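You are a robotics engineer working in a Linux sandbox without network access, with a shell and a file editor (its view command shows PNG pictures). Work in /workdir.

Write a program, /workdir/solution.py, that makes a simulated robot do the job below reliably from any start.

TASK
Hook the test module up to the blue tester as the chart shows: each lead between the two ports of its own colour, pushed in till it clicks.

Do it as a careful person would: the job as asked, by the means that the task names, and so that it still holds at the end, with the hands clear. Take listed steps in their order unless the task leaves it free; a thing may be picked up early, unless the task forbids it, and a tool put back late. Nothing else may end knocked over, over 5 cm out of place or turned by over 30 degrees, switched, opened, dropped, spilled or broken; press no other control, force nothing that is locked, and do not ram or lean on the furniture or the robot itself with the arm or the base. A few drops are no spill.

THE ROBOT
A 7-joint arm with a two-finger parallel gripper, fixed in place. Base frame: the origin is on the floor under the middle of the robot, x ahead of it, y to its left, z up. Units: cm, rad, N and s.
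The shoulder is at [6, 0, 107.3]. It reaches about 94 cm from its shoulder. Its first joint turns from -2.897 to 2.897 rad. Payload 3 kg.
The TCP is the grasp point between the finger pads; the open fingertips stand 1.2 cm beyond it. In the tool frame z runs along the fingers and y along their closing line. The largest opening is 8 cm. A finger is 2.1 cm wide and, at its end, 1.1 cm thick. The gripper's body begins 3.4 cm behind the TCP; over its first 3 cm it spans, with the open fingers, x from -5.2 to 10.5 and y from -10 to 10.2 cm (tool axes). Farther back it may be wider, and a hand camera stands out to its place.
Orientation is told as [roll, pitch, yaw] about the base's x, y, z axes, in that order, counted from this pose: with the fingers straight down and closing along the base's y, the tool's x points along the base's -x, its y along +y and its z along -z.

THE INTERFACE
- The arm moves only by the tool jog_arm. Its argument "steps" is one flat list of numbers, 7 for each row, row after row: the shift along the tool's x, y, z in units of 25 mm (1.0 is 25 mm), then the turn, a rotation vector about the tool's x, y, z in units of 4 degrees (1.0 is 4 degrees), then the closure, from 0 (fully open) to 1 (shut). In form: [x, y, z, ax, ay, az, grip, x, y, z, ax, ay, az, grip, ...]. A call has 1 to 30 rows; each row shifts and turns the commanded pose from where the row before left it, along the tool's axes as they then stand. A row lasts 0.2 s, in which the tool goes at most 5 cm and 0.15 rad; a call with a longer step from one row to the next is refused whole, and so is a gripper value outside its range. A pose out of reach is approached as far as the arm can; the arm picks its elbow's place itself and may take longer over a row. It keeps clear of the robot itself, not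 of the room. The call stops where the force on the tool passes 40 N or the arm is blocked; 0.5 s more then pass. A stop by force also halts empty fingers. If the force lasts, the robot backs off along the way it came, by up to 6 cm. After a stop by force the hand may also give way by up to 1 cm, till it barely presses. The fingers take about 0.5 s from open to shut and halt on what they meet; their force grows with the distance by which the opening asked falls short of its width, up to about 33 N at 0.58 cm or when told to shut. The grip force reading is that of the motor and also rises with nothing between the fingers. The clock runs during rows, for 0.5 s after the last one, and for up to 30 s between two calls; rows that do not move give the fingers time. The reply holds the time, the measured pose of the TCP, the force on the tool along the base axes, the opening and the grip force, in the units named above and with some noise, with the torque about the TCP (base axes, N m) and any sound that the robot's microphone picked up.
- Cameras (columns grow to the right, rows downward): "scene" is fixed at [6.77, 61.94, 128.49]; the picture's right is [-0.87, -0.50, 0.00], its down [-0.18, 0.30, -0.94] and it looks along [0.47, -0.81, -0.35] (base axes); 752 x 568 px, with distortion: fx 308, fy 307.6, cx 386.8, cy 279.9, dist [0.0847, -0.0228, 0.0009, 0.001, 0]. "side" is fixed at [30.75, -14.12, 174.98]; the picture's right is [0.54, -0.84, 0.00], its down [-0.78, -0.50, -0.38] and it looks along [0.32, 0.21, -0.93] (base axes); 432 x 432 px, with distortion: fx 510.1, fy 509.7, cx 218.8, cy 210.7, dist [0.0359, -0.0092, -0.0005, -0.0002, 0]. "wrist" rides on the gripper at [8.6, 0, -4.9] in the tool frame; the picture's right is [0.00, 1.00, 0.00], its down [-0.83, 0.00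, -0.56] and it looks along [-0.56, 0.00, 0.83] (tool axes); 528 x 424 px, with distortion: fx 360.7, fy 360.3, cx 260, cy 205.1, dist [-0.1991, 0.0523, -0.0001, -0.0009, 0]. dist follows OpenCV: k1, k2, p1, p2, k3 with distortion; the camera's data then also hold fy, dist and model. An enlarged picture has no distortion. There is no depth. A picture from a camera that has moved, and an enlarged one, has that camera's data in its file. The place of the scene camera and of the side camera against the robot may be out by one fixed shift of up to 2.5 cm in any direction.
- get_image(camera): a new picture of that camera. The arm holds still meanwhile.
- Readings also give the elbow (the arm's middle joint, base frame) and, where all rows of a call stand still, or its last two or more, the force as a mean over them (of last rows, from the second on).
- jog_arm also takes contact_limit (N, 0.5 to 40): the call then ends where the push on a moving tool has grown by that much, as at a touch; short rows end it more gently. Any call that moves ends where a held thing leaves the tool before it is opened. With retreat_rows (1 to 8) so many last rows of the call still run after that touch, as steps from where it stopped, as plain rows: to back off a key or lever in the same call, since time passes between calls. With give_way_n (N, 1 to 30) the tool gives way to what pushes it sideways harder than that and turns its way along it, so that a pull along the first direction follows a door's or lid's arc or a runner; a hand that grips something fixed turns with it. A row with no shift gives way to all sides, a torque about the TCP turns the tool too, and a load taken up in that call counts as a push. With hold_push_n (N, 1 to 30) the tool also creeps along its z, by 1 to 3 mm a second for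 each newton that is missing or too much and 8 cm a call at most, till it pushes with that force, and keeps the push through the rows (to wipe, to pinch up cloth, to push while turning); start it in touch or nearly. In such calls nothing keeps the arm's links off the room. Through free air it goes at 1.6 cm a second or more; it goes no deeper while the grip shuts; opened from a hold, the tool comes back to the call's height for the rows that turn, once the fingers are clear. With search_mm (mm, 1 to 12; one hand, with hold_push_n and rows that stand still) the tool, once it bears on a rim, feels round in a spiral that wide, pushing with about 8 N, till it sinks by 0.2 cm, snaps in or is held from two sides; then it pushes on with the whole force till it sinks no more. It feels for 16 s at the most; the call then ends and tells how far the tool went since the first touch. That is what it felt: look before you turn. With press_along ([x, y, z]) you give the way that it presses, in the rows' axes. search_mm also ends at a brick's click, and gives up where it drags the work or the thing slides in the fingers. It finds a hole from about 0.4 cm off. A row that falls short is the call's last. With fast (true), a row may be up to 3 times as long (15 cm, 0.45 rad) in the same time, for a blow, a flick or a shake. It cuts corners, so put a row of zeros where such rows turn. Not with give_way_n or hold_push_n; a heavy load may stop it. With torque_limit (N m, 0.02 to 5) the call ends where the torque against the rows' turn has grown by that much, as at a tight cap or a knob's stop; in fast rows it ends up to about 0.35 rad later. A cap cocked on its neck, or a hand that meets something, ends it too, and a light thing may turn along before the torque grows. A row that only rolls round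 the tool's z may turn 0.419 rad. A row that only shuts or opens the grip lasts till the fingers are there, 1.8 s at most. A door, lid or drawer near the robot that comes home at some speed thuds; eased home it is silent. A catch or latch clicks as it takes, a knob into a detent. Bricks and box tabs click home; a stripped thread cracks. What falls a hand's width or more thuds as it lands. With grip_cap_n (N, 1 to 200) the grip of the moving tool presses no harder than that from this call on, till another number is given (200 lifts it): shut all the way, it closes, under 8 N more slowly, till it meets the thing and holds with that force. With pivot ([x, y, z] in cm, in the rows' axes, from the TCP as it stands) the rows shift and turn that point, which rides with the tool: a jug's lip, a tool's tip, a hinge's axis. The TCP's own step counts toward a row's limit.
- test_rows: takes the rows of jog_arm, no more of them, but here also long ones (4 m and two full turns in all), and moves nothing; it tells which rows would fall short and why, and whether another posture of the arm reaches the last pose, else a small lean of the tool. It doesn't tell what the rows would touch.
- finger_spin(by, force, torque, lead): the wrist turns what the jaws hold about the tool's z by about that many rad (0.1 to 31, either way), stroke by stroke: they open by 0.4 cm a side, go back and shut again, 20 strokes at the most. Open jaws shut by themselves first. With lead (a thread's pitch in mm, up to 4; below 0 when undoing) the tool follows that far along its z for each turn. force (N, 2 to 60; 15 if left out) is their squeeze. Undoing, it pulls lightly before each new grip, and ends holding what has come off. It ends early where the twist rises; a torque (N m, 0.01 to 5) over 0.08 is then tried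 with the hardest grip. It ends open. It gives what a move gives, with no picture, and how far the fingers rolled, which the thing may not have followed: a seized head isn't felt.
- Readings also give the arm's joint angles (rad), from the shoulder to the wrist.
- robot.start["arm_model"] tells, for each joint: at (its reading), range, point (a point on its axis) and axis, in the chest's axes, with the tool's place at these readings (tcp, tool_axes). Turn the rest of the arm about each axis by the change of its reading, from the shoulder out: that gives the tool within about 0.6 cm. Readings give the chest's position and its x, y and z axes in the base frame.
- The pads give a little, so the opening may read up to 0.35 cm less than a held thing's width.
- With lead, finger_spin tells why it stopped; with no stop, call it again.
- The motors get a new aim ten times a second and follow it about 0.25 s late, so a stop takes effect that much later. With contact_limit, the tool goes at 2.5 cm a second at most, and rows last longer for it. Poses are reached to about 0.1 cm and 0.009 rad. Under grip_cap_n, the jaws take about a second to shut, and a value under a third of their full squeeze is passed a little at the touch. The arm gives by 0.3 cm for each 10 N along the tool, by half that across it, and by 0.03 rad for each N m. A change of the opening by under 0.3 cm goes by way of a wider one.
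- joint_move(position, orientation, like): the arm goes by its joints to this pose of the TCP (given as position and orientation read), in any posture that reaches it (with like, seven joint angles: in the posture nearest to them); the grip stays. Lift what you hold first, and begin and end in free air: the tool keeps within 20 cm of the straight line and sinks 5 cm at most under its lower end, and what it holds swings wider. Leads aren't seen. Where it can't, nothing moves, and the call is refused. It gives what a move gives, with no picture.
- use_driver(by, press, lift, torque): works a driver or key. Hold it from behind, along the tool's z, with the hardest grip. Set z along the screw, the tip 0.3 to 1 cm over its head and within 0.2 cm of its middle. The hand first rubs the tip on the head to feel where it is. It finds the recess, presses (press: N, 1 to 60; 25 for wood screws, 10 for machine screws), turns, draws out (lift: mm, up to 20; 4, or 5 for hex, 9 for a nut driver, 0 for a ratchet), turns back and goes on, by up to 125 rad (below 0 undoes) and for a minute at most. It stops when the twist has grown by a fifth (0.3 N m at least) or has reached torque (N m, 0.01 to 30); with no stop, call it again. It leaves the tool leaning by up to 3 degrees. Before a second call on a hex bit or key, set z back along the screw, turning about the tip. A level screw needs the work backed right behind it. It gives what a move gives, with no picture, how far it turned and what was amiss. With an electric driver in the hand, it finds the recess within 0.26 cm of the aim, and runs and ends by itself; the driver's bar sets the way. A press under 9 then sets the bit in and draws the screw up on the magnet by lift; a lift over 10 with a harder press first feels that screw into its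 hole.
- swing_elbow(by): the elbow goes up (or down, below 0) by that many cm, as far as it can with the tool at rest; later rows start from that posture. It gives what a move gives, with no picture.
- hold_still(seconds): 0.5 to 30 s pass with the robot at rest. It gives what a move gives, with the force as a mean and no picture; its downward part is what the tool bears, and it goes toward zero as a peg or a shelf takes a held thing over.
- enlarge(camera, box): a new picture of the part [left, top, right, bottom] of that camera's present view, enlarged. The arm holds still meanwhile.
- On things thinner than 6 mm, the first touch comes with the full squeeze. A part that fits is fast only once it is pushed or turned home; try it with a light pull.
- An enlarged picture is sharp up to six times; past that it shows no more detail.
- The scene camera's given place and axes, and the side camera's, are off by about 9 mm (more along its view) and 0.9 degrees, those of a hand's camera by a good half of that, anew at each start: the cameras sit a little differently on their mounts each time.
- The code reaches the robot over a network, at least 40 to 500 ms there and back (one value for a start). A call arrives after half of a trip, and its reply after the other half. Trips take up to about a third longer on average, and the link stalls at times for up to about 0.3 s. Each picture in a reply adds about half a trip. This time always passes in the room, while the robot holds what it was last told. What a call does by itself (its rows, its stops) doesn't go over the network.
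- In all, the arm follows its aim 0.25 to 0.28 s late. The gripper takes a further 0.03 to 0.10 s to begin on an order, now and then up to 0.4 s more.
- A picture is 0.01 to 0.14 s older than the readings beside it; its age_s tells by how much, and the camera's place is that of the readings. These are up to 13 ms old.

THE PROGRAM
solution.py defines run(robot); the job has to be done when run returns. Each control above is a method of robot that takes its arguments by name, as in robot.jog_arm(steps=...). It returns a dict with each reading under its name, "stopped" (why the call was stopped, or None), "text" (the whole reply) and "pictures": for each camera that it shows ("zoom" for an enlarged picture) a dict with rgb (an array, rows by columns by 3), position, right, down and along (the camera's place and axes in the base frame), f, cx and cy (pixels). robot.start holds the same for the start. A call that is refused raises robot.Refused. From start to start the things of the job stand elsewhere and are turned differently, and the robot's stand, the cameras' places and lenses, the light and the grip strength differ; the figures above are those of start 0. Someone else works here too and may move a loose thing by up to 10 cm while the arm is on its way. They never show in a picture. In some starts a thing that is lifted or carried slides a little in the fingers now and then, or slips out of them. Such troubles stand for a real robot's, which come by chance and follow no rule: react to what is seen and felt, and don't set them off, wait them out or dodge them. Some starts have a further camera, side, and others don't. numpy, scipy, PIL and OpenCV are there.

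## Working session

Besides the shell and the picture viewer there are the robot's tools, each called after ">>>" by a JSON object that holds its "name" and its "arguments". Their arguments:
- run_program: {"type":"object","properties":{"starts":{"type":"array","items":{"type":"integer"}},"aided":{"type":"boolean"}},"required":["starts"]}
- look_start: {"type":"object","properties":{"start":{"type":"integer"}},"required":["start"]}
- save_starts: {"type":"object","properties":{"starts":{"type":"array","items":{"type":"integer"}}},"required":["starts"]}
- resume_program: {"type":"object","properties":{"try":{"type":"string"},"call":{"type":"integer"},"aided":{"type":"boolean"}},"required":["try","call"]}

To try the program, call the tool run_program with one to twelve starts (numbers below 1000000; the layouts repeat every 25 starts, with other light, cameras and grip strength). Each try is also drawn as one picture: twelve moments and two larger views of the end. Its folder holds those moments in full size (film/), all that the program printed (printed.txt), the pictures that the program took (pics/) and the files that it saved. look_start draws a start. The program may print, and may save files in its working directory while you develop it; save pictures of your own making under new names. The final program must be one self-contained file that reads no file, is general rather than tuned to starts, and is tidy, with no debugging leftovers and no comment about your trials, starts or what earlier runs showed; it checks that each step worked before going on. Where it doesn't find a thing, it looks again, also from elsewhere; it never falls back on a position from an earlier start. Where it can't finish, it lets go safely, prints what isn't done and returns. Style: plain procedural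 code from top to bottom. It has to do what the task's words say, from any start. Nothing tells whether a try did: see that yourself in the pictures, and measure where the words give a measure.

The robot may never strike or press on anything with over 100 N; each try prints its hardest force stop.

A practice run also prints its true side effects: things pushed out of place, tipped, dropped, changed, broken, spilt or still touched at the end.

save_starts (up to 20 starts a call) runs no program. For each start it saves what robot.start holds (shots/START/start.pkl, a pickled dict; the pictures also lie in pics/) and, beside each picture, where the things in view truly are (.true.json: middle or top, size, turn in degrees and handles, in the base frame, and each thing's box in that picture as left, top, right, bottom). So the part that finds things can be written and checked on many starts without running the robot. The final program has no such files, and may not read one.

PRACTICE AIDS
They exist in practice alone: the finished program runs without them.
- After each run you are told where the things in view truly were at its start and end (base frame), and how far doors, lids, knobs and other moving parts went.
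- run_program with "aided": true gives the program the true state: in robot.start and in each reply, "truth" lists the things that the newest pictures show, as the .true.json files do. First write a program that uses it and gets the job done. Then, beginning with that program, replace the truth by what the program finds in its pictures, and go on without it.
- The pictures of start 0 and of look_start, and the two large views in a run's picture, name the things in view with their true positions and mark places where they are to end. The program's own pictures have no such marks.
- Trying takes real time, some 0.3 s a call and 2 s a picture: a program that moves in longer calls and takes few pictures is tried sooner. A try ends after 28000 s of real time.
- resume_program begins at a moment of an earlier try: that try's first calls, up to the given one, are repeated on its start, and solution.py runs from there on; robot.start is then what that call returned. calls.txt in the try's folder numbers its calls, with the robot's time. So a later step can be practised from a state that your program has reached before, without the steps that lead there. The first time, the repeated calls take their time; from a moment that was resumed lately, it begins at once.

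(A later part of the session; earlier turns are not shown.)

View /tmp/m.png

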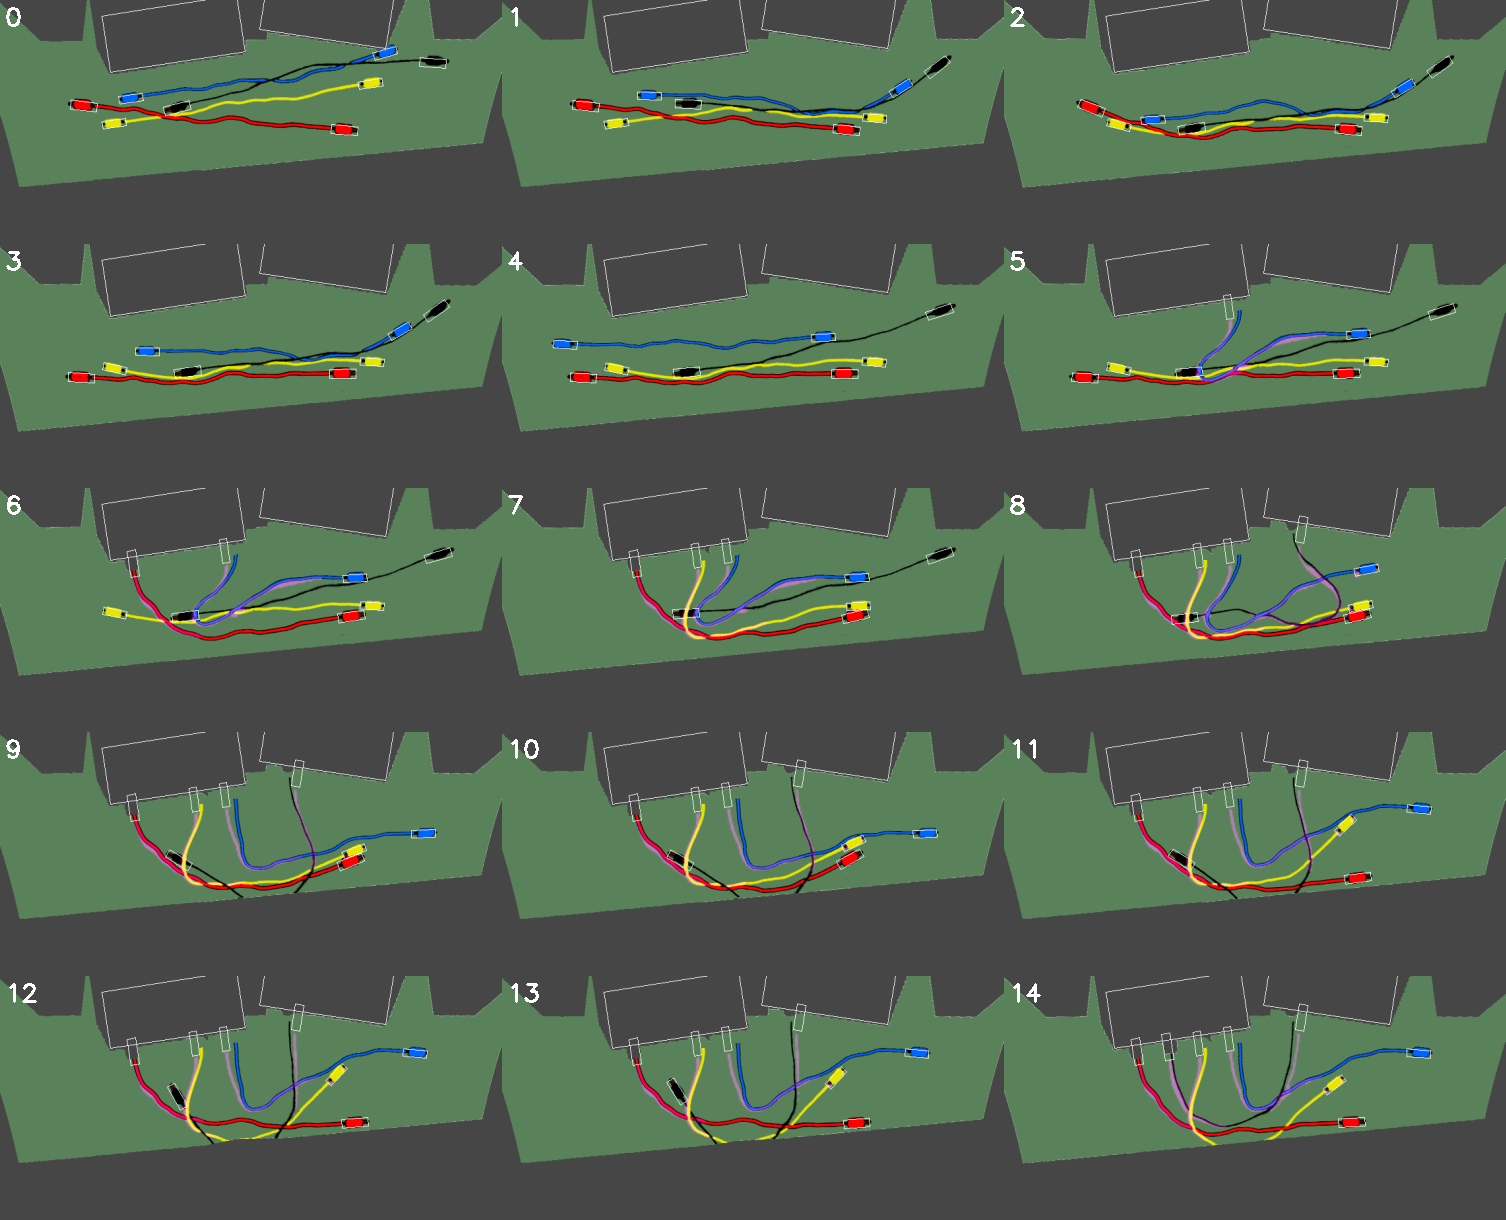

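```bash
cd /workdir; cat dev/p1.py
```

```text
"""Hook the test module up to the tester: each lead between the two ports of its own colour.

Lengths are in cm, forces in N. A heading is an angle about the vertical in degrees; a tilt is
how far the fingers point ahead of straight down, away from the wrist camera.
"""
import collections
import functools
import itertools
from types import SimpleNamespace

import cv2
import numpy as np
from scipy import ndimage
from scipy.optimize import least_squares
from scipy.spatial.transform import Rotation

UP = np.array([0.0, 0.0, 1.0])
FINGERS_DOWN = np.diag([-1.0, 1.0, -1.0])
COLOURS = ("red", "black", "yellow", "blue")
BENCH_GREEN = np.array([112.0, 138.0, 114.0])

# The two boxes, measured from the middle of their row of ports; ports by their offset to the left.
BOX_KINDS = {
    "module": dict(width=31.0, depth=13.0, height=8.8,
                   ports=dict(red=10.5, black=3.5, yellow=-3.5, blue=-10.5)),
    "tester": dict(width=29.0, depth=15.0, height=13.0,
                   ports=dict(red=11.2, black=5.6, blue=0.0, yellow=-11.2)),
}
PORT_HEIGHT = 4.8
DISC_RADIUS = 1.5

# A plug is an eight-sided body with a pin in front and a black boot behind.
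BODY_LENGTH = 3.4
BOOT_LENGTH = 1.1
BODY_RADIUS = dict(red=1.0, black=1.0, yellow=0.85, blue=0.85)
PIN_LENGTH = dict(red=1.5, black=1.5, yellow=0.9, blue=0.9)
LEAD_RADIUS = 0.28

# Inner ports come first, so that no lead hangs in front of a port that is still to be filled.
PORT_ORDER = (("module", "blue"), ("module", "yellow"), ("module", "black"), ("module", "red"),
              ("tester", "red"), ("tester", "black"), ("tester", "yellow"), ("tester", "blue"))

TIP_GAP = 0.12
MAP_CELL = 0.15
MOST_MOVES = 15


class GiveUp(Exception):
    """The job cannot be carried on."""


# ---------------------------------------------------------------- geometry

def ahead(heading):
    return np.array([np.cos(np.radians(heading)), np.sin(np.radians(heading)), 0.0])


def leftward(heading):
    return ahead(heading + 90.0)


def heading_of(vector):
    return float(np.degrees(np.arctan2(vector[1], vector[0])))


def wrap(angle):
    return (angle + 180.0) % 360.0 - 180.0


def frame(heading, rise=0.0):
    """Axes (ahead, left, up) of something with this heading whose nose is raised by `rise`."""
    (cos, level), (sin, steep) = np.cos(np.radians([heading, rise])), np.sin(np.radians([heading, rise]))
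    return np.array([[cos * level, -sin, -cos * steep], [sin * level, cos, -sin * steep], [steep, 0.0, level]])


def hand_axes(heading, tilt, lean=0.0):
    """Tool axes; `lean` raises the hand's left end."""
    cos, sin = np.cos(np.radians(lean)), np.sin(np.radians(lean))
    return frame(heading) @ np.array([[1, 0, 0], [0, cos, -sin], [0, sin, cos]]) @ frame(0.0, tilt) @ FINGERS_DOWN


# ---------------------------------------------------------------- the arm

def take_reading(job, reply):
    job.reply = reply
    job.tcp = np.array(reply["position"], float)
    job.axes = Rotation.from_euler("xyz", reply["orientation"]).as_matrix() @ FINGERS_DOWN
    job.joints = np.array(reply["joint angles"], float)
    job.snaps += sum(line.count("snap") + line.count("click")
                     for line in reply["text"].splitlines() if line.startswith("heard"))


def send_rows(job, rows, **options):
    """Run rows of jog_arm; returns False if they were stopped."""
    for first in range(0, len(rows), 30):
        steps = [float(value) for row in rows[first:first + 30] for value in row]
        take_reading(job, job.robot.jog_arm(steps=steps, **options))
        if job.reply["stopped"]:
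            job.aim = (job.tcp, job.axes)
            return False
    return True


def follow(job, poses, step=4.0, **options):
    """Move in straight lines through (position, axes) poses; returns whether the last was reached."""
    rows = []
    for position, axes in poses:
        shift = position - job.aim[0]
        turn = Rotation.from_matrix(job.aim[1].T @ axes).as_rotvec()
        count = int(max(np.linalg.norm(shift) / step, np.linalg.norm(turn) / 0.12)) + 1
        for row in range(count):
            now = job.aim[1] @ Rotation.from_rotvec(turn * row / count).as_matrix()
            rows.append([*(now.T @ shift / count / 2.5), *(np.degrees(turn) / count / 4.0), job.grip])
        job.aim = (np.array(position, float), axes)
    if not send_rows(job, rows, **options):
        return False
    turn_left = Rotation.from_matrix(job.axes.T @ job.aim[1]).magnitude()
    if np.linalg.norm(job.aim[0] - job.tcp) > 1.2 or turn_left > 0.06:
        job.aim = (job.tcp, job.axes)
        return False
    return True


def go(job, position, axes, step=4.0, **options):
    return follow(job, [(position, axes)], step, **options)


def trim(job, position, axes, tolerance=0.06):
    """Take out the small error that is left between the measured pose and the wanted one."""
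    for _ in range(3):
        turn_left = Rotation.from_matrix(job.axes.T @ axes).magnitude()
        if np.linalg.norm(position - job.tcp) < tolerance and turn_left < 0.012:
            return
        share = 0.75
        turn = Rotation.from_matrix(job.axes.T @ axes).as_rotvec()
        job.aim = (position - share * (position - job.tcp),
                   axes @ Rotation.from_rotvec(-share * turn).as_matrix())
        go(job, position, axes)


def set_opening(job, width):
    job.grip = float(np.clip(1.0 - width / 8.0, 0.0, 1.0))
    send_rows(job, [[0, 0, 0, 0, 0, 0, job.grip]])


def arm_pose(job, joints):
    """TCP, tool axes and Jacobian that the arm's model gives for these joint angles."""
    model = job.robot.start["arm_model"]
    turn, shift, axes, points = np.eye(3), np.zeros(3), [], []
    for angle, rest, point, axis in zip(joints, model["at"], model["point"], model["axis"]):
        axes.append(turn @ axis)
        points.append(turn @ point + shift)
        joint = cv2.Rodrigues(np.array(axis) * (angle - rest))[0]
        shift = shift + turn @ (point - joint @ point)
        turn = turn @ joint
    tcp = turn @ model["tcp"] + shift
    jacobian = np.vstack([np.cross(axes, tcp - np.array(points)).T, 30.0 * np.array(axes).T])
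    return tcp + job.robot.start["chest position"], turn @ np.array(model["tool_axes"]).T, jacobian


def posture_for(job, position, axes):
    """Joint angles with the elbow up that reach the pose with some room to spare, or None."""
    low, high = (np.array(job.robot.start["arm_model"]["range"]) + [0.1, -0.1]).T
    low[2], high[2], low[3] = -1.0, 1.0, 0.62
    bearing = heading_of(position - [6.0, 0.0, 0.0])
    wrist = np.radians(wrap(bearing - heading_of(axes[:, 1]) + 135.0) - 45.0)
    joints = np.array([np.radians(bearing), 0.6, 0.0, 1.9, 0.0, 0.6, wrist])
    for _ in range(25):
        joints = np.clip(joints, low, high)
        tcp, tool, jacobian = arm_pose(job, joints)
        error = np.r_[position - tcp, 30.0 * cv2.Rodrigues(axes @ tool.T)[0].ravel()]
        if np.linalg.norm(error) < 0.1:
            return joints
        freedom = np.array([1.0, 1.0, 0.3, 1.0, 1.0, 1.0, 1.0])
        for _ in range(2):
            free = jacobian * freedom
            change = freedom * (free.T @ np.linalg.solve(free @ free.T + 0.5 * np.eye(6), error))
            freedom[((joints <= low) & (change < 0)) | ((joints >= high) & (change > 0))] = 0.0
        joints = joints + change * min(1.0, 0.4 / (np.abs(change).max() + 1e-9))
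    return None


def travel(job, position, axes):
    """Go to a pose high over the bench and leave the arm in its plain elbow-up posture."""
    joints = posture_for(job, position, axes)
    if joints is None:
        return False
    orientation = Rotation.from_matrix(axes @ FINGERS_DOWN).as_euler("xyz")
    try:
        take_reading(job, job.robot.joint_move(position=position.tolist(), orientation=orientation.tolist(),
                                               like=joints.tolist()))
    except job.robot.Refused:
        return go(job, position, axes)
    job.aim = (job.tcp, job.axes)
    return not job.reply["stopped"]


# ---------------------------------------------------------------- the wrist camera

def photograph(job):
    """A wrist picture, white-balanced on the green bench, with a map for each lead colour."""
    take_reading(job, job.robot.hold_still(seconds=0.6))
    view = develop(job.robot.get_image(camera="wrist")["pictures"]["wrist"])
    view.tcp, view.tool, view.opening = job.tcp, job.axes, job.reply["opening"]
    return view


def develop(picture):
    rgb = cv2.GaussianBlur(picture["rgb"].astype(np.float32), (0, 0), 0.6)
    r, g, b = rgb.transpose(2, 0, 1)
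    green = (g > 1.07 * r) & (g > 1.05 * b) & (b > 0.55 * g) & (r > 0.55 * g) & (g > 40)
    if green.mean() > 0.08:
        rgb = rgb * (BENCH_GREEN / np.median(rgb[green], axis=0)).astype(np.float32)
    r, g, b = rgb.transpose(2, 0, 1)
    total = r + g + b + 6.0
    greenness = (g - (r + b) / 2) / total
    chroma = (rgb.max(2) - rgb.min(2)) / total
    maps = dict(red=ramp((r - g) / total, 0.12, 0.32),
                yellow=ramp((np.minimum(r, g) - b) / total, 0.10, 0.22) * ramp((r - g) / total, 0.24, 0.16),
                blue=ramp((b - np.maximum(r, g)) / total, 0.03, 0.15),
                black=(ramp(greenness * total, 14, 7) * ramp(greenness, 0.068, 0.05)
                       * ramp(total, 470, 400) * ramp(chroma, 0.19, 0.13)))
    bench = ramp(greenness, 0.025, 0.05) * ramp(chroma, 0.2, 0.15) * (g > r) * (g > b)
    lens = np.array([[picture["f"], 0, picture["cx"]], [0, picture["fy"], picture["cy"]], [0, 0, 1.0]])
    return SimpleNamespace(rgb=rgb, maps=maps, bench=bench, lens=lens, dist=np.array(picture["dist"], float),
                           place=np.array(picture["position"], float),
                           axes=np.stack([picture["right"], picture["down"], picture["along"]], axis=1))


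def ramp(values, zero_at, one_at):
    return np.clip((values - zero_at) / (one_at - zero_at), 0.0, 1.0)


def camera_pose(view, mount):
    """Place and axes of the camera, corrected by how it really sits on its mount."""
    return view.place + view.axes @ mount[:3], view.axes @ cv2.Rodrigues(mount[3:6])[0]


def project(view, mount, points):
    place, axes = camera_pose(view, mount)
    local = (points - place) @ axes
    flat = local[..., :2] / np.maximum(local[..., 2:], 0.5)
    x, y = flat[..., 0], flat[..., 1]
    k1, k2, p1, p2, k3 = view.dist
    r2 = np.minimum(x * x + y * y, 2.0)
    radial = 1 + r2 * (k1 + r2 * (k2 + r2 * k3))
    column = x * radial + 2 * p1 * x * y + p2 * (r2 + 2 * x * x)
    row = y * radial + 2 * p2 * x * y + p1 * (r2 + 2 * y * y)
    return np.stack([column, row], axis=-1) * np.diag(view.lens)[:2] + view.lens[:2, 2]


def sight_lines(view, mount, pixels):
    place, axes = camera_pose(view, mount)
    flat = cv2.undistortPoints(np.array(pixels, float).reshape(-1, 1, 2), view.lens, view.dist)[:, 0]
    return place, np.c_[flat, np.ones(len(flat))] @ axes.T


def look_at(job, target, heading, tilt, distance, mover=go):
    """Put the target in the middle of the picture from this distance and photograph it."""
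    axes = hand_axes(heading, tilt)
    position = target - axes @ (job.camera_place + distance * job.camera_along)
    if posture_for(job, position, axes) is None or not mover(job, position, axes):
        return None
    return photograph(job)


# ---------------------------------------------------------------- finding the boxes

def find_discs(view):
    """The coloured rings round the ports, as (colour, middle pixel, long axis in pixels)."""
    discs = []
    rows, columns = view.bench.shape
    for colour in ("red", "yellow", "blue"):
        mask = view.maps[colour] > 0.5
        for outline in cv2.findContours(mask.astype(np.uint8), cv2.RETR_LIST, cv2.CHAIN_APPROX_NONE)[0]:
            moments = cv2.moments(outline)
            left, top, width, height = cv2.boundingRect(outline)
            is_hole = cv2.contourArea(outline, oriented=True) > 0
            if is_hole or moments["m00"] < 45 or min(left, top, columns - left - width, rows - top - height) < 2:
                continue
            short, long = sorted(cv2.fitEllipse(outline)[1])
            misfit = abs(moments["m00"] / (np.pi / 4 * short * long) - 1)
            solidity = moments["m00"] / cv2.contourArea(cv2.convexHull(outline))
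            if short < 0.35 * long or misfit > 0.04 or solidity < 1 - 1.1 / np.sqrt(moments["m00"]):
                continue
            middle = np.array([moments["m10"], moments["m01"]]) / moments["m00"]
            brightness = view.rgb[top:top + height, left:left + width].max(2)
            inner = view.rgb[round(middle[1]), round(middle[0])].max()
            if inner < 0.85 * np.median(brightness[mask[top:top + height, left:left + width]]):
                discs.append((colour, middle, long + 1.0))
    return discs


def port_place(box, colour):
    return box.middle + BOX_KINDS[box.kind]["ports"][colour] * leftward(box.heading)


def find_box(view, mount, kind):
    """A box from one picture: three rings on a level line with the spacing of its ports."""
    discs = find_discs(view)
    colours = ("red", "yellow", "blue")
    offsets = np.array([BOX_KINDS[kind]["ports"][colour] for colour in colours])
    best, best_misfit = None, 0.45
    for trio in itertools.product(*[[disc for disc in discs if disc[0] == colour] for colour in colours]):
        place, lines = sight_lines(view, mount, [disc[1] for disc in trio])
        if lines[:, 2].max() > -0.1:
            continue
        unit_drop = lines / -lines[:, 2:]
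        slope, middle = np.polyfit(offsets, unit_drop, 1)
        drop = 1 / np.linalg.norm(slope)
        misfit = drop * np.abs(unit_drop - middle - np.outer(offsets, slope)).max()
        radii = np.array([disc[2] for disc in trio]) * drop / -lines[:, 2] / view.lens[0, 0] / 2
        heading = heading_of(slope) - 90.0
        if misfit < best_misfit and abs(radii.mean() / DISC_RADIUS - 1) < 0.15 and middle @ ahead(heading) > 0:
            best = SimpleNamespace(kind=kind, middle=place + drop * middle, heading=heading)
            best_misfit = misfit
    return best


def disc_middle(view, mount, box, colour):
    """Where the middle of the area of a port's ring should lie in the picture."""
    turn = np.linspace(0, 2 * np.pi, 12, endpoint=False)[:, None]
    rim = port_place(box, colour) + DISC_RADIUS * (np.cos(turn) * leftward(box.heading) + np.sin(turn) * UP)
    pixels = project(view, mount, rim)
    following = np.roll(pixels, 1, axis=0)
    areas = pixels[:, 0] * following[:, 1] - pixels[:, 1] * following[:, 0]
    return areas @ (pixels + following) / (3 * areas.sum())


def match_discs(job, view, reach):
    """Pair the rings in a picture with the ports that lie within `reach` of them."""
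    matches = []
    for colour, middle, size in find_discs(view):
        for box in job.boxes.values():
            if np.linalg.norm(disc_middle(view, job.mount, box, colour) - middle) < size * reach / (2 * DISC_RADIUS):
                matches.append((view, box.kind, colour, middle))
    return matches


def adjust(job, matches):
    """Fit the camera's mount and the boxes to the rings seen; returns the error left, in pixels."""
    kinds = list(job.boxes)

    def unpack(values):
        return {kind: SimpleNamespace(kind=kind, middle=part[:3], heading=part[3])
                for kind, part in zip(kinds, values[6:].reshape(-1, 4))}

    def errors(values):
        boxes = unpack(values)
        pixels = [disc_middle(view, values[:6], boxes[kind], colour) - middle for view, kind, colour, middle in matches]
        return np.r_[np.ravel(pixels), 0.3 * values[:3], 15.0 * values[3:6], 0.01 * (values[6:] - first[6:])]

    first = np.concatenate([job.mount] + [np.r_[box.middle, box.heading] for box in job.boxes.values()])
    fit = least_squares(errors, first, loss="soft_l1", f_scale=0.4, x_scale="jac")
    job.mount, job.boxes = fit.x[:6], unpack(fit.x)
    return float(np.median(np.linalg.norm(fit.fun[:2 * len(matches)].reshape(-1, 2), axis=1)))


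def search_boxes(job):
    """Look round from above until both boxes have been seen."""
    bearing = heading_of(job.tcp - [6.0, 0.0, 0.0])
    shoulder = np.array([6.0, 0.0, job.tcp[2]])
    for radius, rise, tilt in ((38.0, 0.0, 8.0), (46.0, -3.0, 16.0), (32.0, 8.0, 4.0)):
        for swing in (0, 25, -25, 50, -50, 80, -80):
            heading = bearing + swing
            if job.boxes and swing:
                known = next(iter(job.boxes.values()))
                other = known.middle + leftward(known.heading) * (30.0 if known.kind == "tester" else -30.0)
                heading = heading_of(other - shoulder) + 0.2 * swing
            if not travel(job, shoulder + radius * ahead(heading) + rise * UP, hand_axes(heading, tilt)):
                continue
            view = photograph(job)
            for kind in BOX_KINDS:
                box = job.boxes.get(kind) or find_box(view, job.mount, kind)
                if box:
                    job.boxes[kind] = box
            if len(job.boxes) == 2:
                return
    raise GiveUp("the module and the tester were not both found")


def set_station(job):
    """The bench's height, and the place and heading of the two boxes taken together."""
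    job.centre = np.mean([box.middle for box in job.boxes.values()], axis=0) - PORT_HEIGHT * UP
    job.heading = heading_of(sum(ahead(box.heading) for box in job.boxes.values()))
    job.bench = job.centre[2]


def measure_boxes(job):
    """Photograph both rows of ports from several sides to fix them and the camera's mount."""
    matches = []
    rounds = (((0, 5, 36.0), (35, 18, 27.0), (-35, 18, 27.0), (0, 28, 22.0)),
              ((20, 0, 32.0), (-20, 25, 25.0)))
    for stations in rounds:
        for kind in BOX_KINDS:
            for swing, tilt, distance in stations:
                box = job.boxes[kind]
                view = look_at(job, box.middle + 2.0 * UP, box.heading + swing, tilt, distance,
                               travel if tilt < 10 else go)
                if view is None:
                    continue
                if not any(match[1] == kind for match in matches):
                    job.boxes[kind] = find_box(view, job.mount, kind) or box
                matches += match_discs(job, view, 3.0)
                error = adjust(job, matches) if matches else np.inf
            go(job, job.tcp + 10.0 * UP, job.axes)
        counts = [sum(match[1] == kind for match in matches) for kind in BOX_KINDS]
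        print('DBG calib', counts, round(error, 3), [(b.middle.round(2), round(b.heading, 2)) for b in job.boxes.values()])  # DBG
        if min(counts) >= 7 and error < 0.6:
            set_station(job)
            return
    raise GiveUp("the ports could not be measured")
```

```bash
cd /workdir; cat dev/p2.py
```

```text
# ---------------------------------------------------------------- finding the plugs

def sample(image, pixels):
    """Values of an image at fractional (column, row) places; 0 outside it."""
    return ndimage.map_coordinates(image, [pixels[..., 1], pixels[..., 0]], order=1, mode="constant")


def make_plug(colour, middle, heading, rise=0.0, in_port=False):
    return SimpleNamespace(colour=colour, middle=np.array(middle, float), heading=heading, rise=rise, in_port=in_port)


def plug_points(plug, points):
    return plug.middle + np.array(points, float) @ frame(plug.heading, plug.rise).T


def seated_plug(job, kind, colour):
    box = job.boxes[kind]
    return make_plug(colour, port_place(box, colour) - BODY_LENGTH / 2 * ahead(box.heading), box.heading, in_port=True)


def plug_block(plug):
    """A plug with its pin and boot as a block: (middle, axes, low corner, high corner)."""
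    radius = BODY_RADIUS[plug.colour]
    return (plug.middle, frame(plug.heading), np.array([-BODY_LENGTH / 2 - BOOT_LENGTH, -radius, -radius]),
            np.array([BODY_LENGTH / 2 + PIN_LENGTH[plug.colour], radius, radius]))


def box_block(box):
    size = BOX_KINDS[box.kind]
    return (box.middle, frame(box.heading), np.array([0.0, -size["width"] / 2, -PORT_HEIGHT]),
            np.array([size["depth"], size["width"] / 2, size["height"] - PORT_HEIGHT]))


def fixed_blocks(job):
    """The boxes and the plugs that sit in them."""
    return [box_block(box) for box in job.boxes.values()] + [plug_block(seated_plug(job, *port)) for port in job.seated]


def body_corners(colour):
    turn = np.radians(np.arange(22.5, 360, 45))
    radius = BODY_RADIUS[colour] / np.cos(np.radians(22.5))
    half = BODY_LENGTH / 2
    rings = ((-half, 0.76), (-half + 0.3, 1.0), (half - 0.1, 1.0), (half, 0.92))
    return np.array([[x, radius * scale * np.cos(a), radius * scale * np.sin(a)] for x, scale in rings for a in turn])


def outline_edges(job, view, plug, reach):
    """Points on the outline of a plug's body, each with its outward normal in the picture and
    the pixel within `reach` where its colour ends; also the share of points that found one."""
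    corners = body_corners(plug.colour)
    pixels = project(view, job.mount, plug_points(plug, corners))
    hull = cv2.convexHull(pixels.astype(np.float32), returnPoints=False)[:, 0]
    scale = view.lens[0, 0] / np.linalg.norm(plug.middle - view.place)
    points, normals = [], []
    for a, b in zip(hull, np.roll(hull, -1)):
        edge = pixels[b] - pixels[a]
        normal = np.array([edge[1], -edge[0]]) / (np.linalg.norm(edge) + 1e-9)
        normal *= np.sign(normal @ (pixels[a] - pixels.mean(0)))
        count = int(np.linalg.norm(edge) / scale / 0.2 + 0.5)
        for share in (np.arange(count) + 0.5) / max(count, 1):
            points.append(corners[a] + share * (corners[b] - corners[a]))
            normals.append(normal)
    if not points:
        return np.zeros((0, 3)), np.zeros((0, 2)), np.zeros((0, 2)), 0.0
    points, normals = np.array(points), np.array(normals)
    spots = project(view, job.mount, plug_points(plug, points))
    tail = project(view, job.mount, plug_points(plug, [[-BODY_LENGTH / 2 - x, 0, 0] for x in (0.1, 0.5, 1.0, 1.6)]))
    open_side = np.linalg.norm(spots[:, None] - tail, axis=2).min(1) > 0.68 * scale
    if plug.in_port:
        open_side &= points[:, 0] < 0.7
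    points, normals, spots = points[open_side], normals[open_side], spots[open_side]
    offsets = np.linspace(-1, 1, 25) * max(reach * scale, 2.0)
    profile = sample(view.maps[plug.colour], spots[:, None] + offsets[:, None] * normals[:, None]) - 0.5
    falls = (profile[:, :-1] > 0) & (profile[:, 1:] <= 0)
    nearest = np.where(falls, np.abs(offsets[:-1] + offsets[1:]), np.inf).argmin(1)
    each = np.arange(len(spots))
    inner, outer = profile[each, nearest], profile[each, nearest + 1]
    depth = offsets[nearest] + (offsets[1] - offsets[0]) * inner / np.maximum(inner - outer, 1e-6)
    edges = spots + depth[:, None] * normals
    rows, columns = view.bench.shape
    found = falls.any(1) & (edges > 1.5).all(1) & (edges < [columns - 2.5, rows - 2.5]).all(1)
    share = np.sum(found & (np.abs(depth) < 0.1 * scale + 0.7)) / max(len(spots), 1)
    return points[found], normals[found], edges[found], share


def fit_plug(job, views, guess, slack=(5.0, 5.0, 0.02, 90.0, 0.3)):
    """Fit a plug's body to its outline in the pictures.

    `slack` says how far it may well be from the guess: ahead, left, up, in heading and in rise.
    The result's quality is the share of its outline that lies on an edge, in the worst picture.
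    """
    axes = frame(guess.heading)

    def moved(values):
        return make_plug(guess.colour, guess.middle + axes @ values[:3], guess.heading + values[3],
                         guess.rise + values[4], guess.in_port)

    def errors(values):
        plug = moved(values)
        parts = [values / slack]
        for view, (points, normals, edges, _) in zip(views, found):
            gap = np.sum((project(view, job.mount, plug_points(plug, points)) - edges) * normals, axis=1)
            gap *= np.linalg.norm(guess.middle - view.place) / view.lens[0, 0] / 0.08
            parts.append(0.5 * gap / (1 + gap * gap) ** 0.3)
        return np.concatenate(parts)

    values = np.zeros(5)
    for reach in (0.8, 0.6, 0.4, 0.25):
        found = [outline_edges(job, view, moved(values), reach) for view in views]
        values = least_squares(errors, values, x_scale=[0.1, 0.1, 0.1, 3, 3], max_nfev=6).x
    plug = moved(values)
    plug.quality = min(outline_edges(job, view, plug, 0.25)[3] for view in views)
    return plug


def tail_evidence(job, view, plug):
    """How much the picture shows a boot and a lead behind this plug rather than in front of it."""
    evidence = 0.0
    for way in (-1, 1):
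        def seen(image, distances, height):
            points = [[way * (BODY_LENGTH / 2 + x), y, height] for x in distances for y in (-0.2, 0.0, 0.2)]
            return sample(image, project(view, job.mount, plug_points(plug, points))).reshape(-1, 3)
        evidence -= way * (seen(view.maps["black"], (0.5, 0.7, 0.9), 0.35).mean()
                           + seen(view.maps[plug.colour], (1.5, 1.9, 2.3), 0.0).max(1).mean())
    return evidence


def open_bench(job, view):
    """Mask of the pixels that show the bench top or something loose on it."""
    outlines = cv2.findContours(cv2.erode((view.bench > 0.5).astype(np.uint8), np.ones((5, 5), np.uint8)),
                                cv2.RETR_EXTERNAL, cv2.CHAIN_APPROX_SIMPLE)[0]
    outlines = [outline for outline in outlines if cv2.contourArea(outline) > 600]
    mask = np.zeros(view.bench.shape, np.uint8)
    if outlines:
        cv2.fillConvexPoly(mask, cv2.convexHull(np.vstack(outlines)), 1)
    rows, columns = np.mgrid[0:mask.shape[0]:2, 0:mask.shape[1]:2]
    place, lines = sight_lines(view, job.mount, np.c_[columns.ravel(), rows.ravel()])
    hidden = lines[:, 2] > -0.1
    for middle, axes, low, high in fixed_blocks(job):
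        start, way = (place - middle) @ axes, lines @ axes + 1e-9
        first, second = (low - 0.2 - start) / way, (high + 0.2 - start) / way
        enter, leave = np.minimum(first, second).max(1), np.maximum(first, second).min(1)
        hidden |= (enter < leave) & (leave > 0)
    hidden = cv2.resize(hidden.reshape(rows.shape).astype(np.uint8), mask.shape[::-1], interpolation=cv2.INTER_NEAREST)
    for side in (-1, 1):
        finger = [[x, side * (view.opening / 2 + y), z] for x in (-1.4, 1.4) for y, z in ((-0.3, 1.5), (1.5, 1.5), (-0.3, -3.4), (3.0, -3.4))]
        pixels = project(view, job.mount, view.tcp + np.array(finger) @ view.tool.T)
        cv2.fillConvexPoly(mask, cv2.convexHull(pixels.astype(np.int32)), 0)
    return mask * (1 - hidden)


def map_points(job, height):
    """The cells of the bench map, which lies in front of the boxes, as places in the room."""
    forward, left = np.meshgrid(np.arange(-48, 16, MAP_CELL), np.arange(-66, 66, MAP_CELL), indexing="ij")
    return job.centre + forward[..., None] * ahead(job.heading) + left[..., None] * leftward(job.heading) + height * UP


def map_cells(job, points):
    local = (np.array(points) - job.centre) @ frame(job.heading)
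    return np.stack([local[..., 1] + 66, local[..., 0] + 48], axis=-1) / MAP_CELL


def on_map(job, image, points):
    return sample(image, map_cells(job, points))


def flatten(job, view, height):
    """The picture's colour maps, and how well each cell is seen, laid on a level plane."""
    points = map_points(job, height)
    pixels = project(view, job.mount, points).astype(np.float32)
    layers = {name: cv2.remap(image.astype(np.float32) * view.usable, pixels, None, cv2.INTER_LINEAR)
              for name, image in {**view.leads, "bench": view.bench, "seen": view.usable}.items()}
    offset = points - view.place
    distance = np.linalg.norm(offset, axis=2)
    layers["seen"] = (layers["seen"] > 0.99) * (offset @ view.axes[:, 2] > 0.6 * distance) / distance
    return layers


def is_covered(job, view, plug):
    """Whether a lead of another colour lies across the plug's body or pin."""
    radius = BODY_RADIUS[plug.colour]
    top = [[x, y, radius] for x in np.arange(-1.3, 1.4, 0.2) for y in (-0.3, 0.0, 0.3)]
    pixels = project(view, job.mount, plug_points(plug, top))
    own = sample(view.maps[plug.colour], pixels)
    other = np.max([sample(view.maps[colour], pixels) for colour in COLOURS if colour != plug.colour], axis=0)
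    return bool(np.sum((own < 0.4) & (other > 0.6)) >= 4)


def find_plugs(job, view, colours):
    """The loose plugs of these colours that one picture shows."""
    layers = flatten(job, view, 1.0)
    points = map_points(job, 1.0)
    plugs = []
    for colour in colours:
        solid = ((layers[colour] > 0.5) & (layers["seen"] > 0)).astype(np.uint8)
        bridged = cv2.morphologyEx(solid, cv2.MORPH_CLOSE, cv2.getStructuringElement(cv2.MORPH_ELLIPSE, (9, 9)))
        solid |= bridged & (layers["bench"] < 0.5)
        thickness = cv2.distanceTransform(solid, cv2.DIST_L2, 5) * MAP_CELL
        cores, count = ndimage.label(thickness > 0.62 * BODY_RADIUS[colour] + 0.05)
        for core in range(1, count + 1):
            cells = points[cores == core]
            if not 12 <= len(cells) <= 600:
                continue
            middle = cells.mean(0)
            middle[2] = job.bench + BODY_RADIUS[colour]
            longest = heading_of(np.linalg.svd(cells - cells.mean(0), full_matrices=False)[2][0])
            fits = []
            for turns in ((0, 180), (45, 90, 135, 225, 270, 315)):
                if not any(fit.quality > 0.7 for fit in fits):
                    fits += [fit_plug(job, [view], make_plug(colour, middle, longest + turn)) for turn in turns]
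            for fit in fits:
                fit.tail = tail_evidence(job, view, fit)
            plug = max(fits, key=lambda fit: fit.quality + 0.25 * fit.tail)
            if plug.quality > 0.5 and plug.tail > 0:
                plug.score = plug.quality + 0.25 * plug.tail - 0.005 * np.linalg.norm(plug.middle - view.place)
                plug.covered = is_covered(job, view, plug)
                plugs.append(plug)
    return plugs


def map_hanging_leads(job, views, colour):
    """Map of where a lead may hang in the air on its way down from a port."""
    ground = map_points(job, 0.0)[::2, ::2]
    hanging = np.zeros(ground.shape[:2], np.float32)
    ports = [port_place(box, colour) for box in job.boxes.values() if (box.kind, colour) in job.seated]
    if ports:
        distance = np.min([np.linalg.norm((ground - port)[..., :2], axis=2) for port in ports], axis=0)
        for height in np.arange(1.0, 5.3, 0.5):
            near = (distance < 27.0 - 3.2 * height) & (distance > 12.0 - 3.0 * height)
            shown, denied = 0.0, 0.0
            for view in views:
                pixels = project(view, job.mount, ground[near] + height * UP)
                usable = sample(view.usable, pixels)
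                shown = np.maximum(shown, usable * sample(view.leads[colour], pixels))
                denied = np.maximum(denied, usable * sample(view.bare, pixels))
            hanging[near] = np.maximum(hanging[near], shown * (1 - denied))
    hanging = cv2.morphologyEx(hanging, cv2.MORPH_CLOSE, np.ones((3, 3)))
    return cv2.resize(hanging, job.map["seen"].shape[::-1])


def read_bench(job, views):
    """Merge pictures into maps of the leads and a list of the loose plugs; returns whether all were found."""
    wanted = {colour: sum((kind, colour) not in job.seated for kind in BOX_KINDS) for colour in COLOURS}
    for view in views:
        if not hasattr(view, "plugs"):
            view.usable = open_bench(job, view).astype(np.float32)
            view.leads = {**view.maps, "black": cv2.morphologyEx(view.maps["black"], cv2.MORPH_OPEN, np.ones((3, 3)))}
            view.bare = cv2.erode(view.bench.astype(np.float32), np.ones((3, 3)))
            view.flat = flatten(job, view, 0.3)
            view.plugs = find_plugs(job, view, [colour for colour in COLOURS if wanted[colour]])
    nearest = np.argmax([view.flat["seen"] for view in views], axis=0)
    job.map = {name: np.choose(nearest, [view.flat[name] for view in views]) for name in views[0].flat}
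    hanging = {colour: map_hanging_leads(job, views, colour) for colour in COLOURS}
    job.others_lying, job.others_hanging = ({colour: np.max([maps[other] for other in COLOURS if other != colour], axis=0)
                                             for colour in COLOURS} for maps in (job.map, hanging))
    top = np.zeros(job.map["seen"].shape, np.uint8)
    cv2.fillConvexPoly(top, cv2.convexHull(cv2.findNonZero((job.map["seen"] > 0).astype(np.uint8))), 1)
    job.inland = cv2.distanceTransform(top, cv2.DIST_L2, 5) * MAP_CELL
    job.plugs = []
    for plug in sorted((plug for view in views for plug in view.plugs), key=lambda plug: -plug.score):
        same = [other for other in job.plugs if other.colour == plug.colour]
        if len(same) < wanted[plug.colour] and all(np.linalg.norm(other.middle - plug.middle) > 2.0 for other in same):
            job.plugs.append(plug)
    return len(job.plugs) == sum(wanted.values())


def trace_lead(job, plug, length=45):
    """Places one cm apart along the lead, from a plug's boot on, each with the lead's heading there."""
    place = plug.middle - (BODY_LENGTH / 2 + BOOT_LENGTH) * ahead(plug.heading)
    heading = plug.heading + 180.0
    image = cv2.GaussianBlur(job.map[plug.colour], (0, 0), 1.0)
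    turns = np.arange(-36.0, 37.0, 3.0)
    path, lost = [(place, heading)], 0
    while len(path) < length and lost < 6:
        ways = np.array([ahead(heading + turn) for turn in turns])
        along = on_map(job, image, place + ways[:, None] * np.array([0.7, 1.0, 1.4, 1.9, 2.5])[:, None])
        scores = along.mean(1) - 0.003 * np.abs(turns)
        best = scores.argmax()
        lost = lost + 1 if scores[best] < 0.25 else 0
        place, heading = place + ways[best], heading + turns[best]
        path.append((place, heading))
    return path[:len(path) - lost]
```

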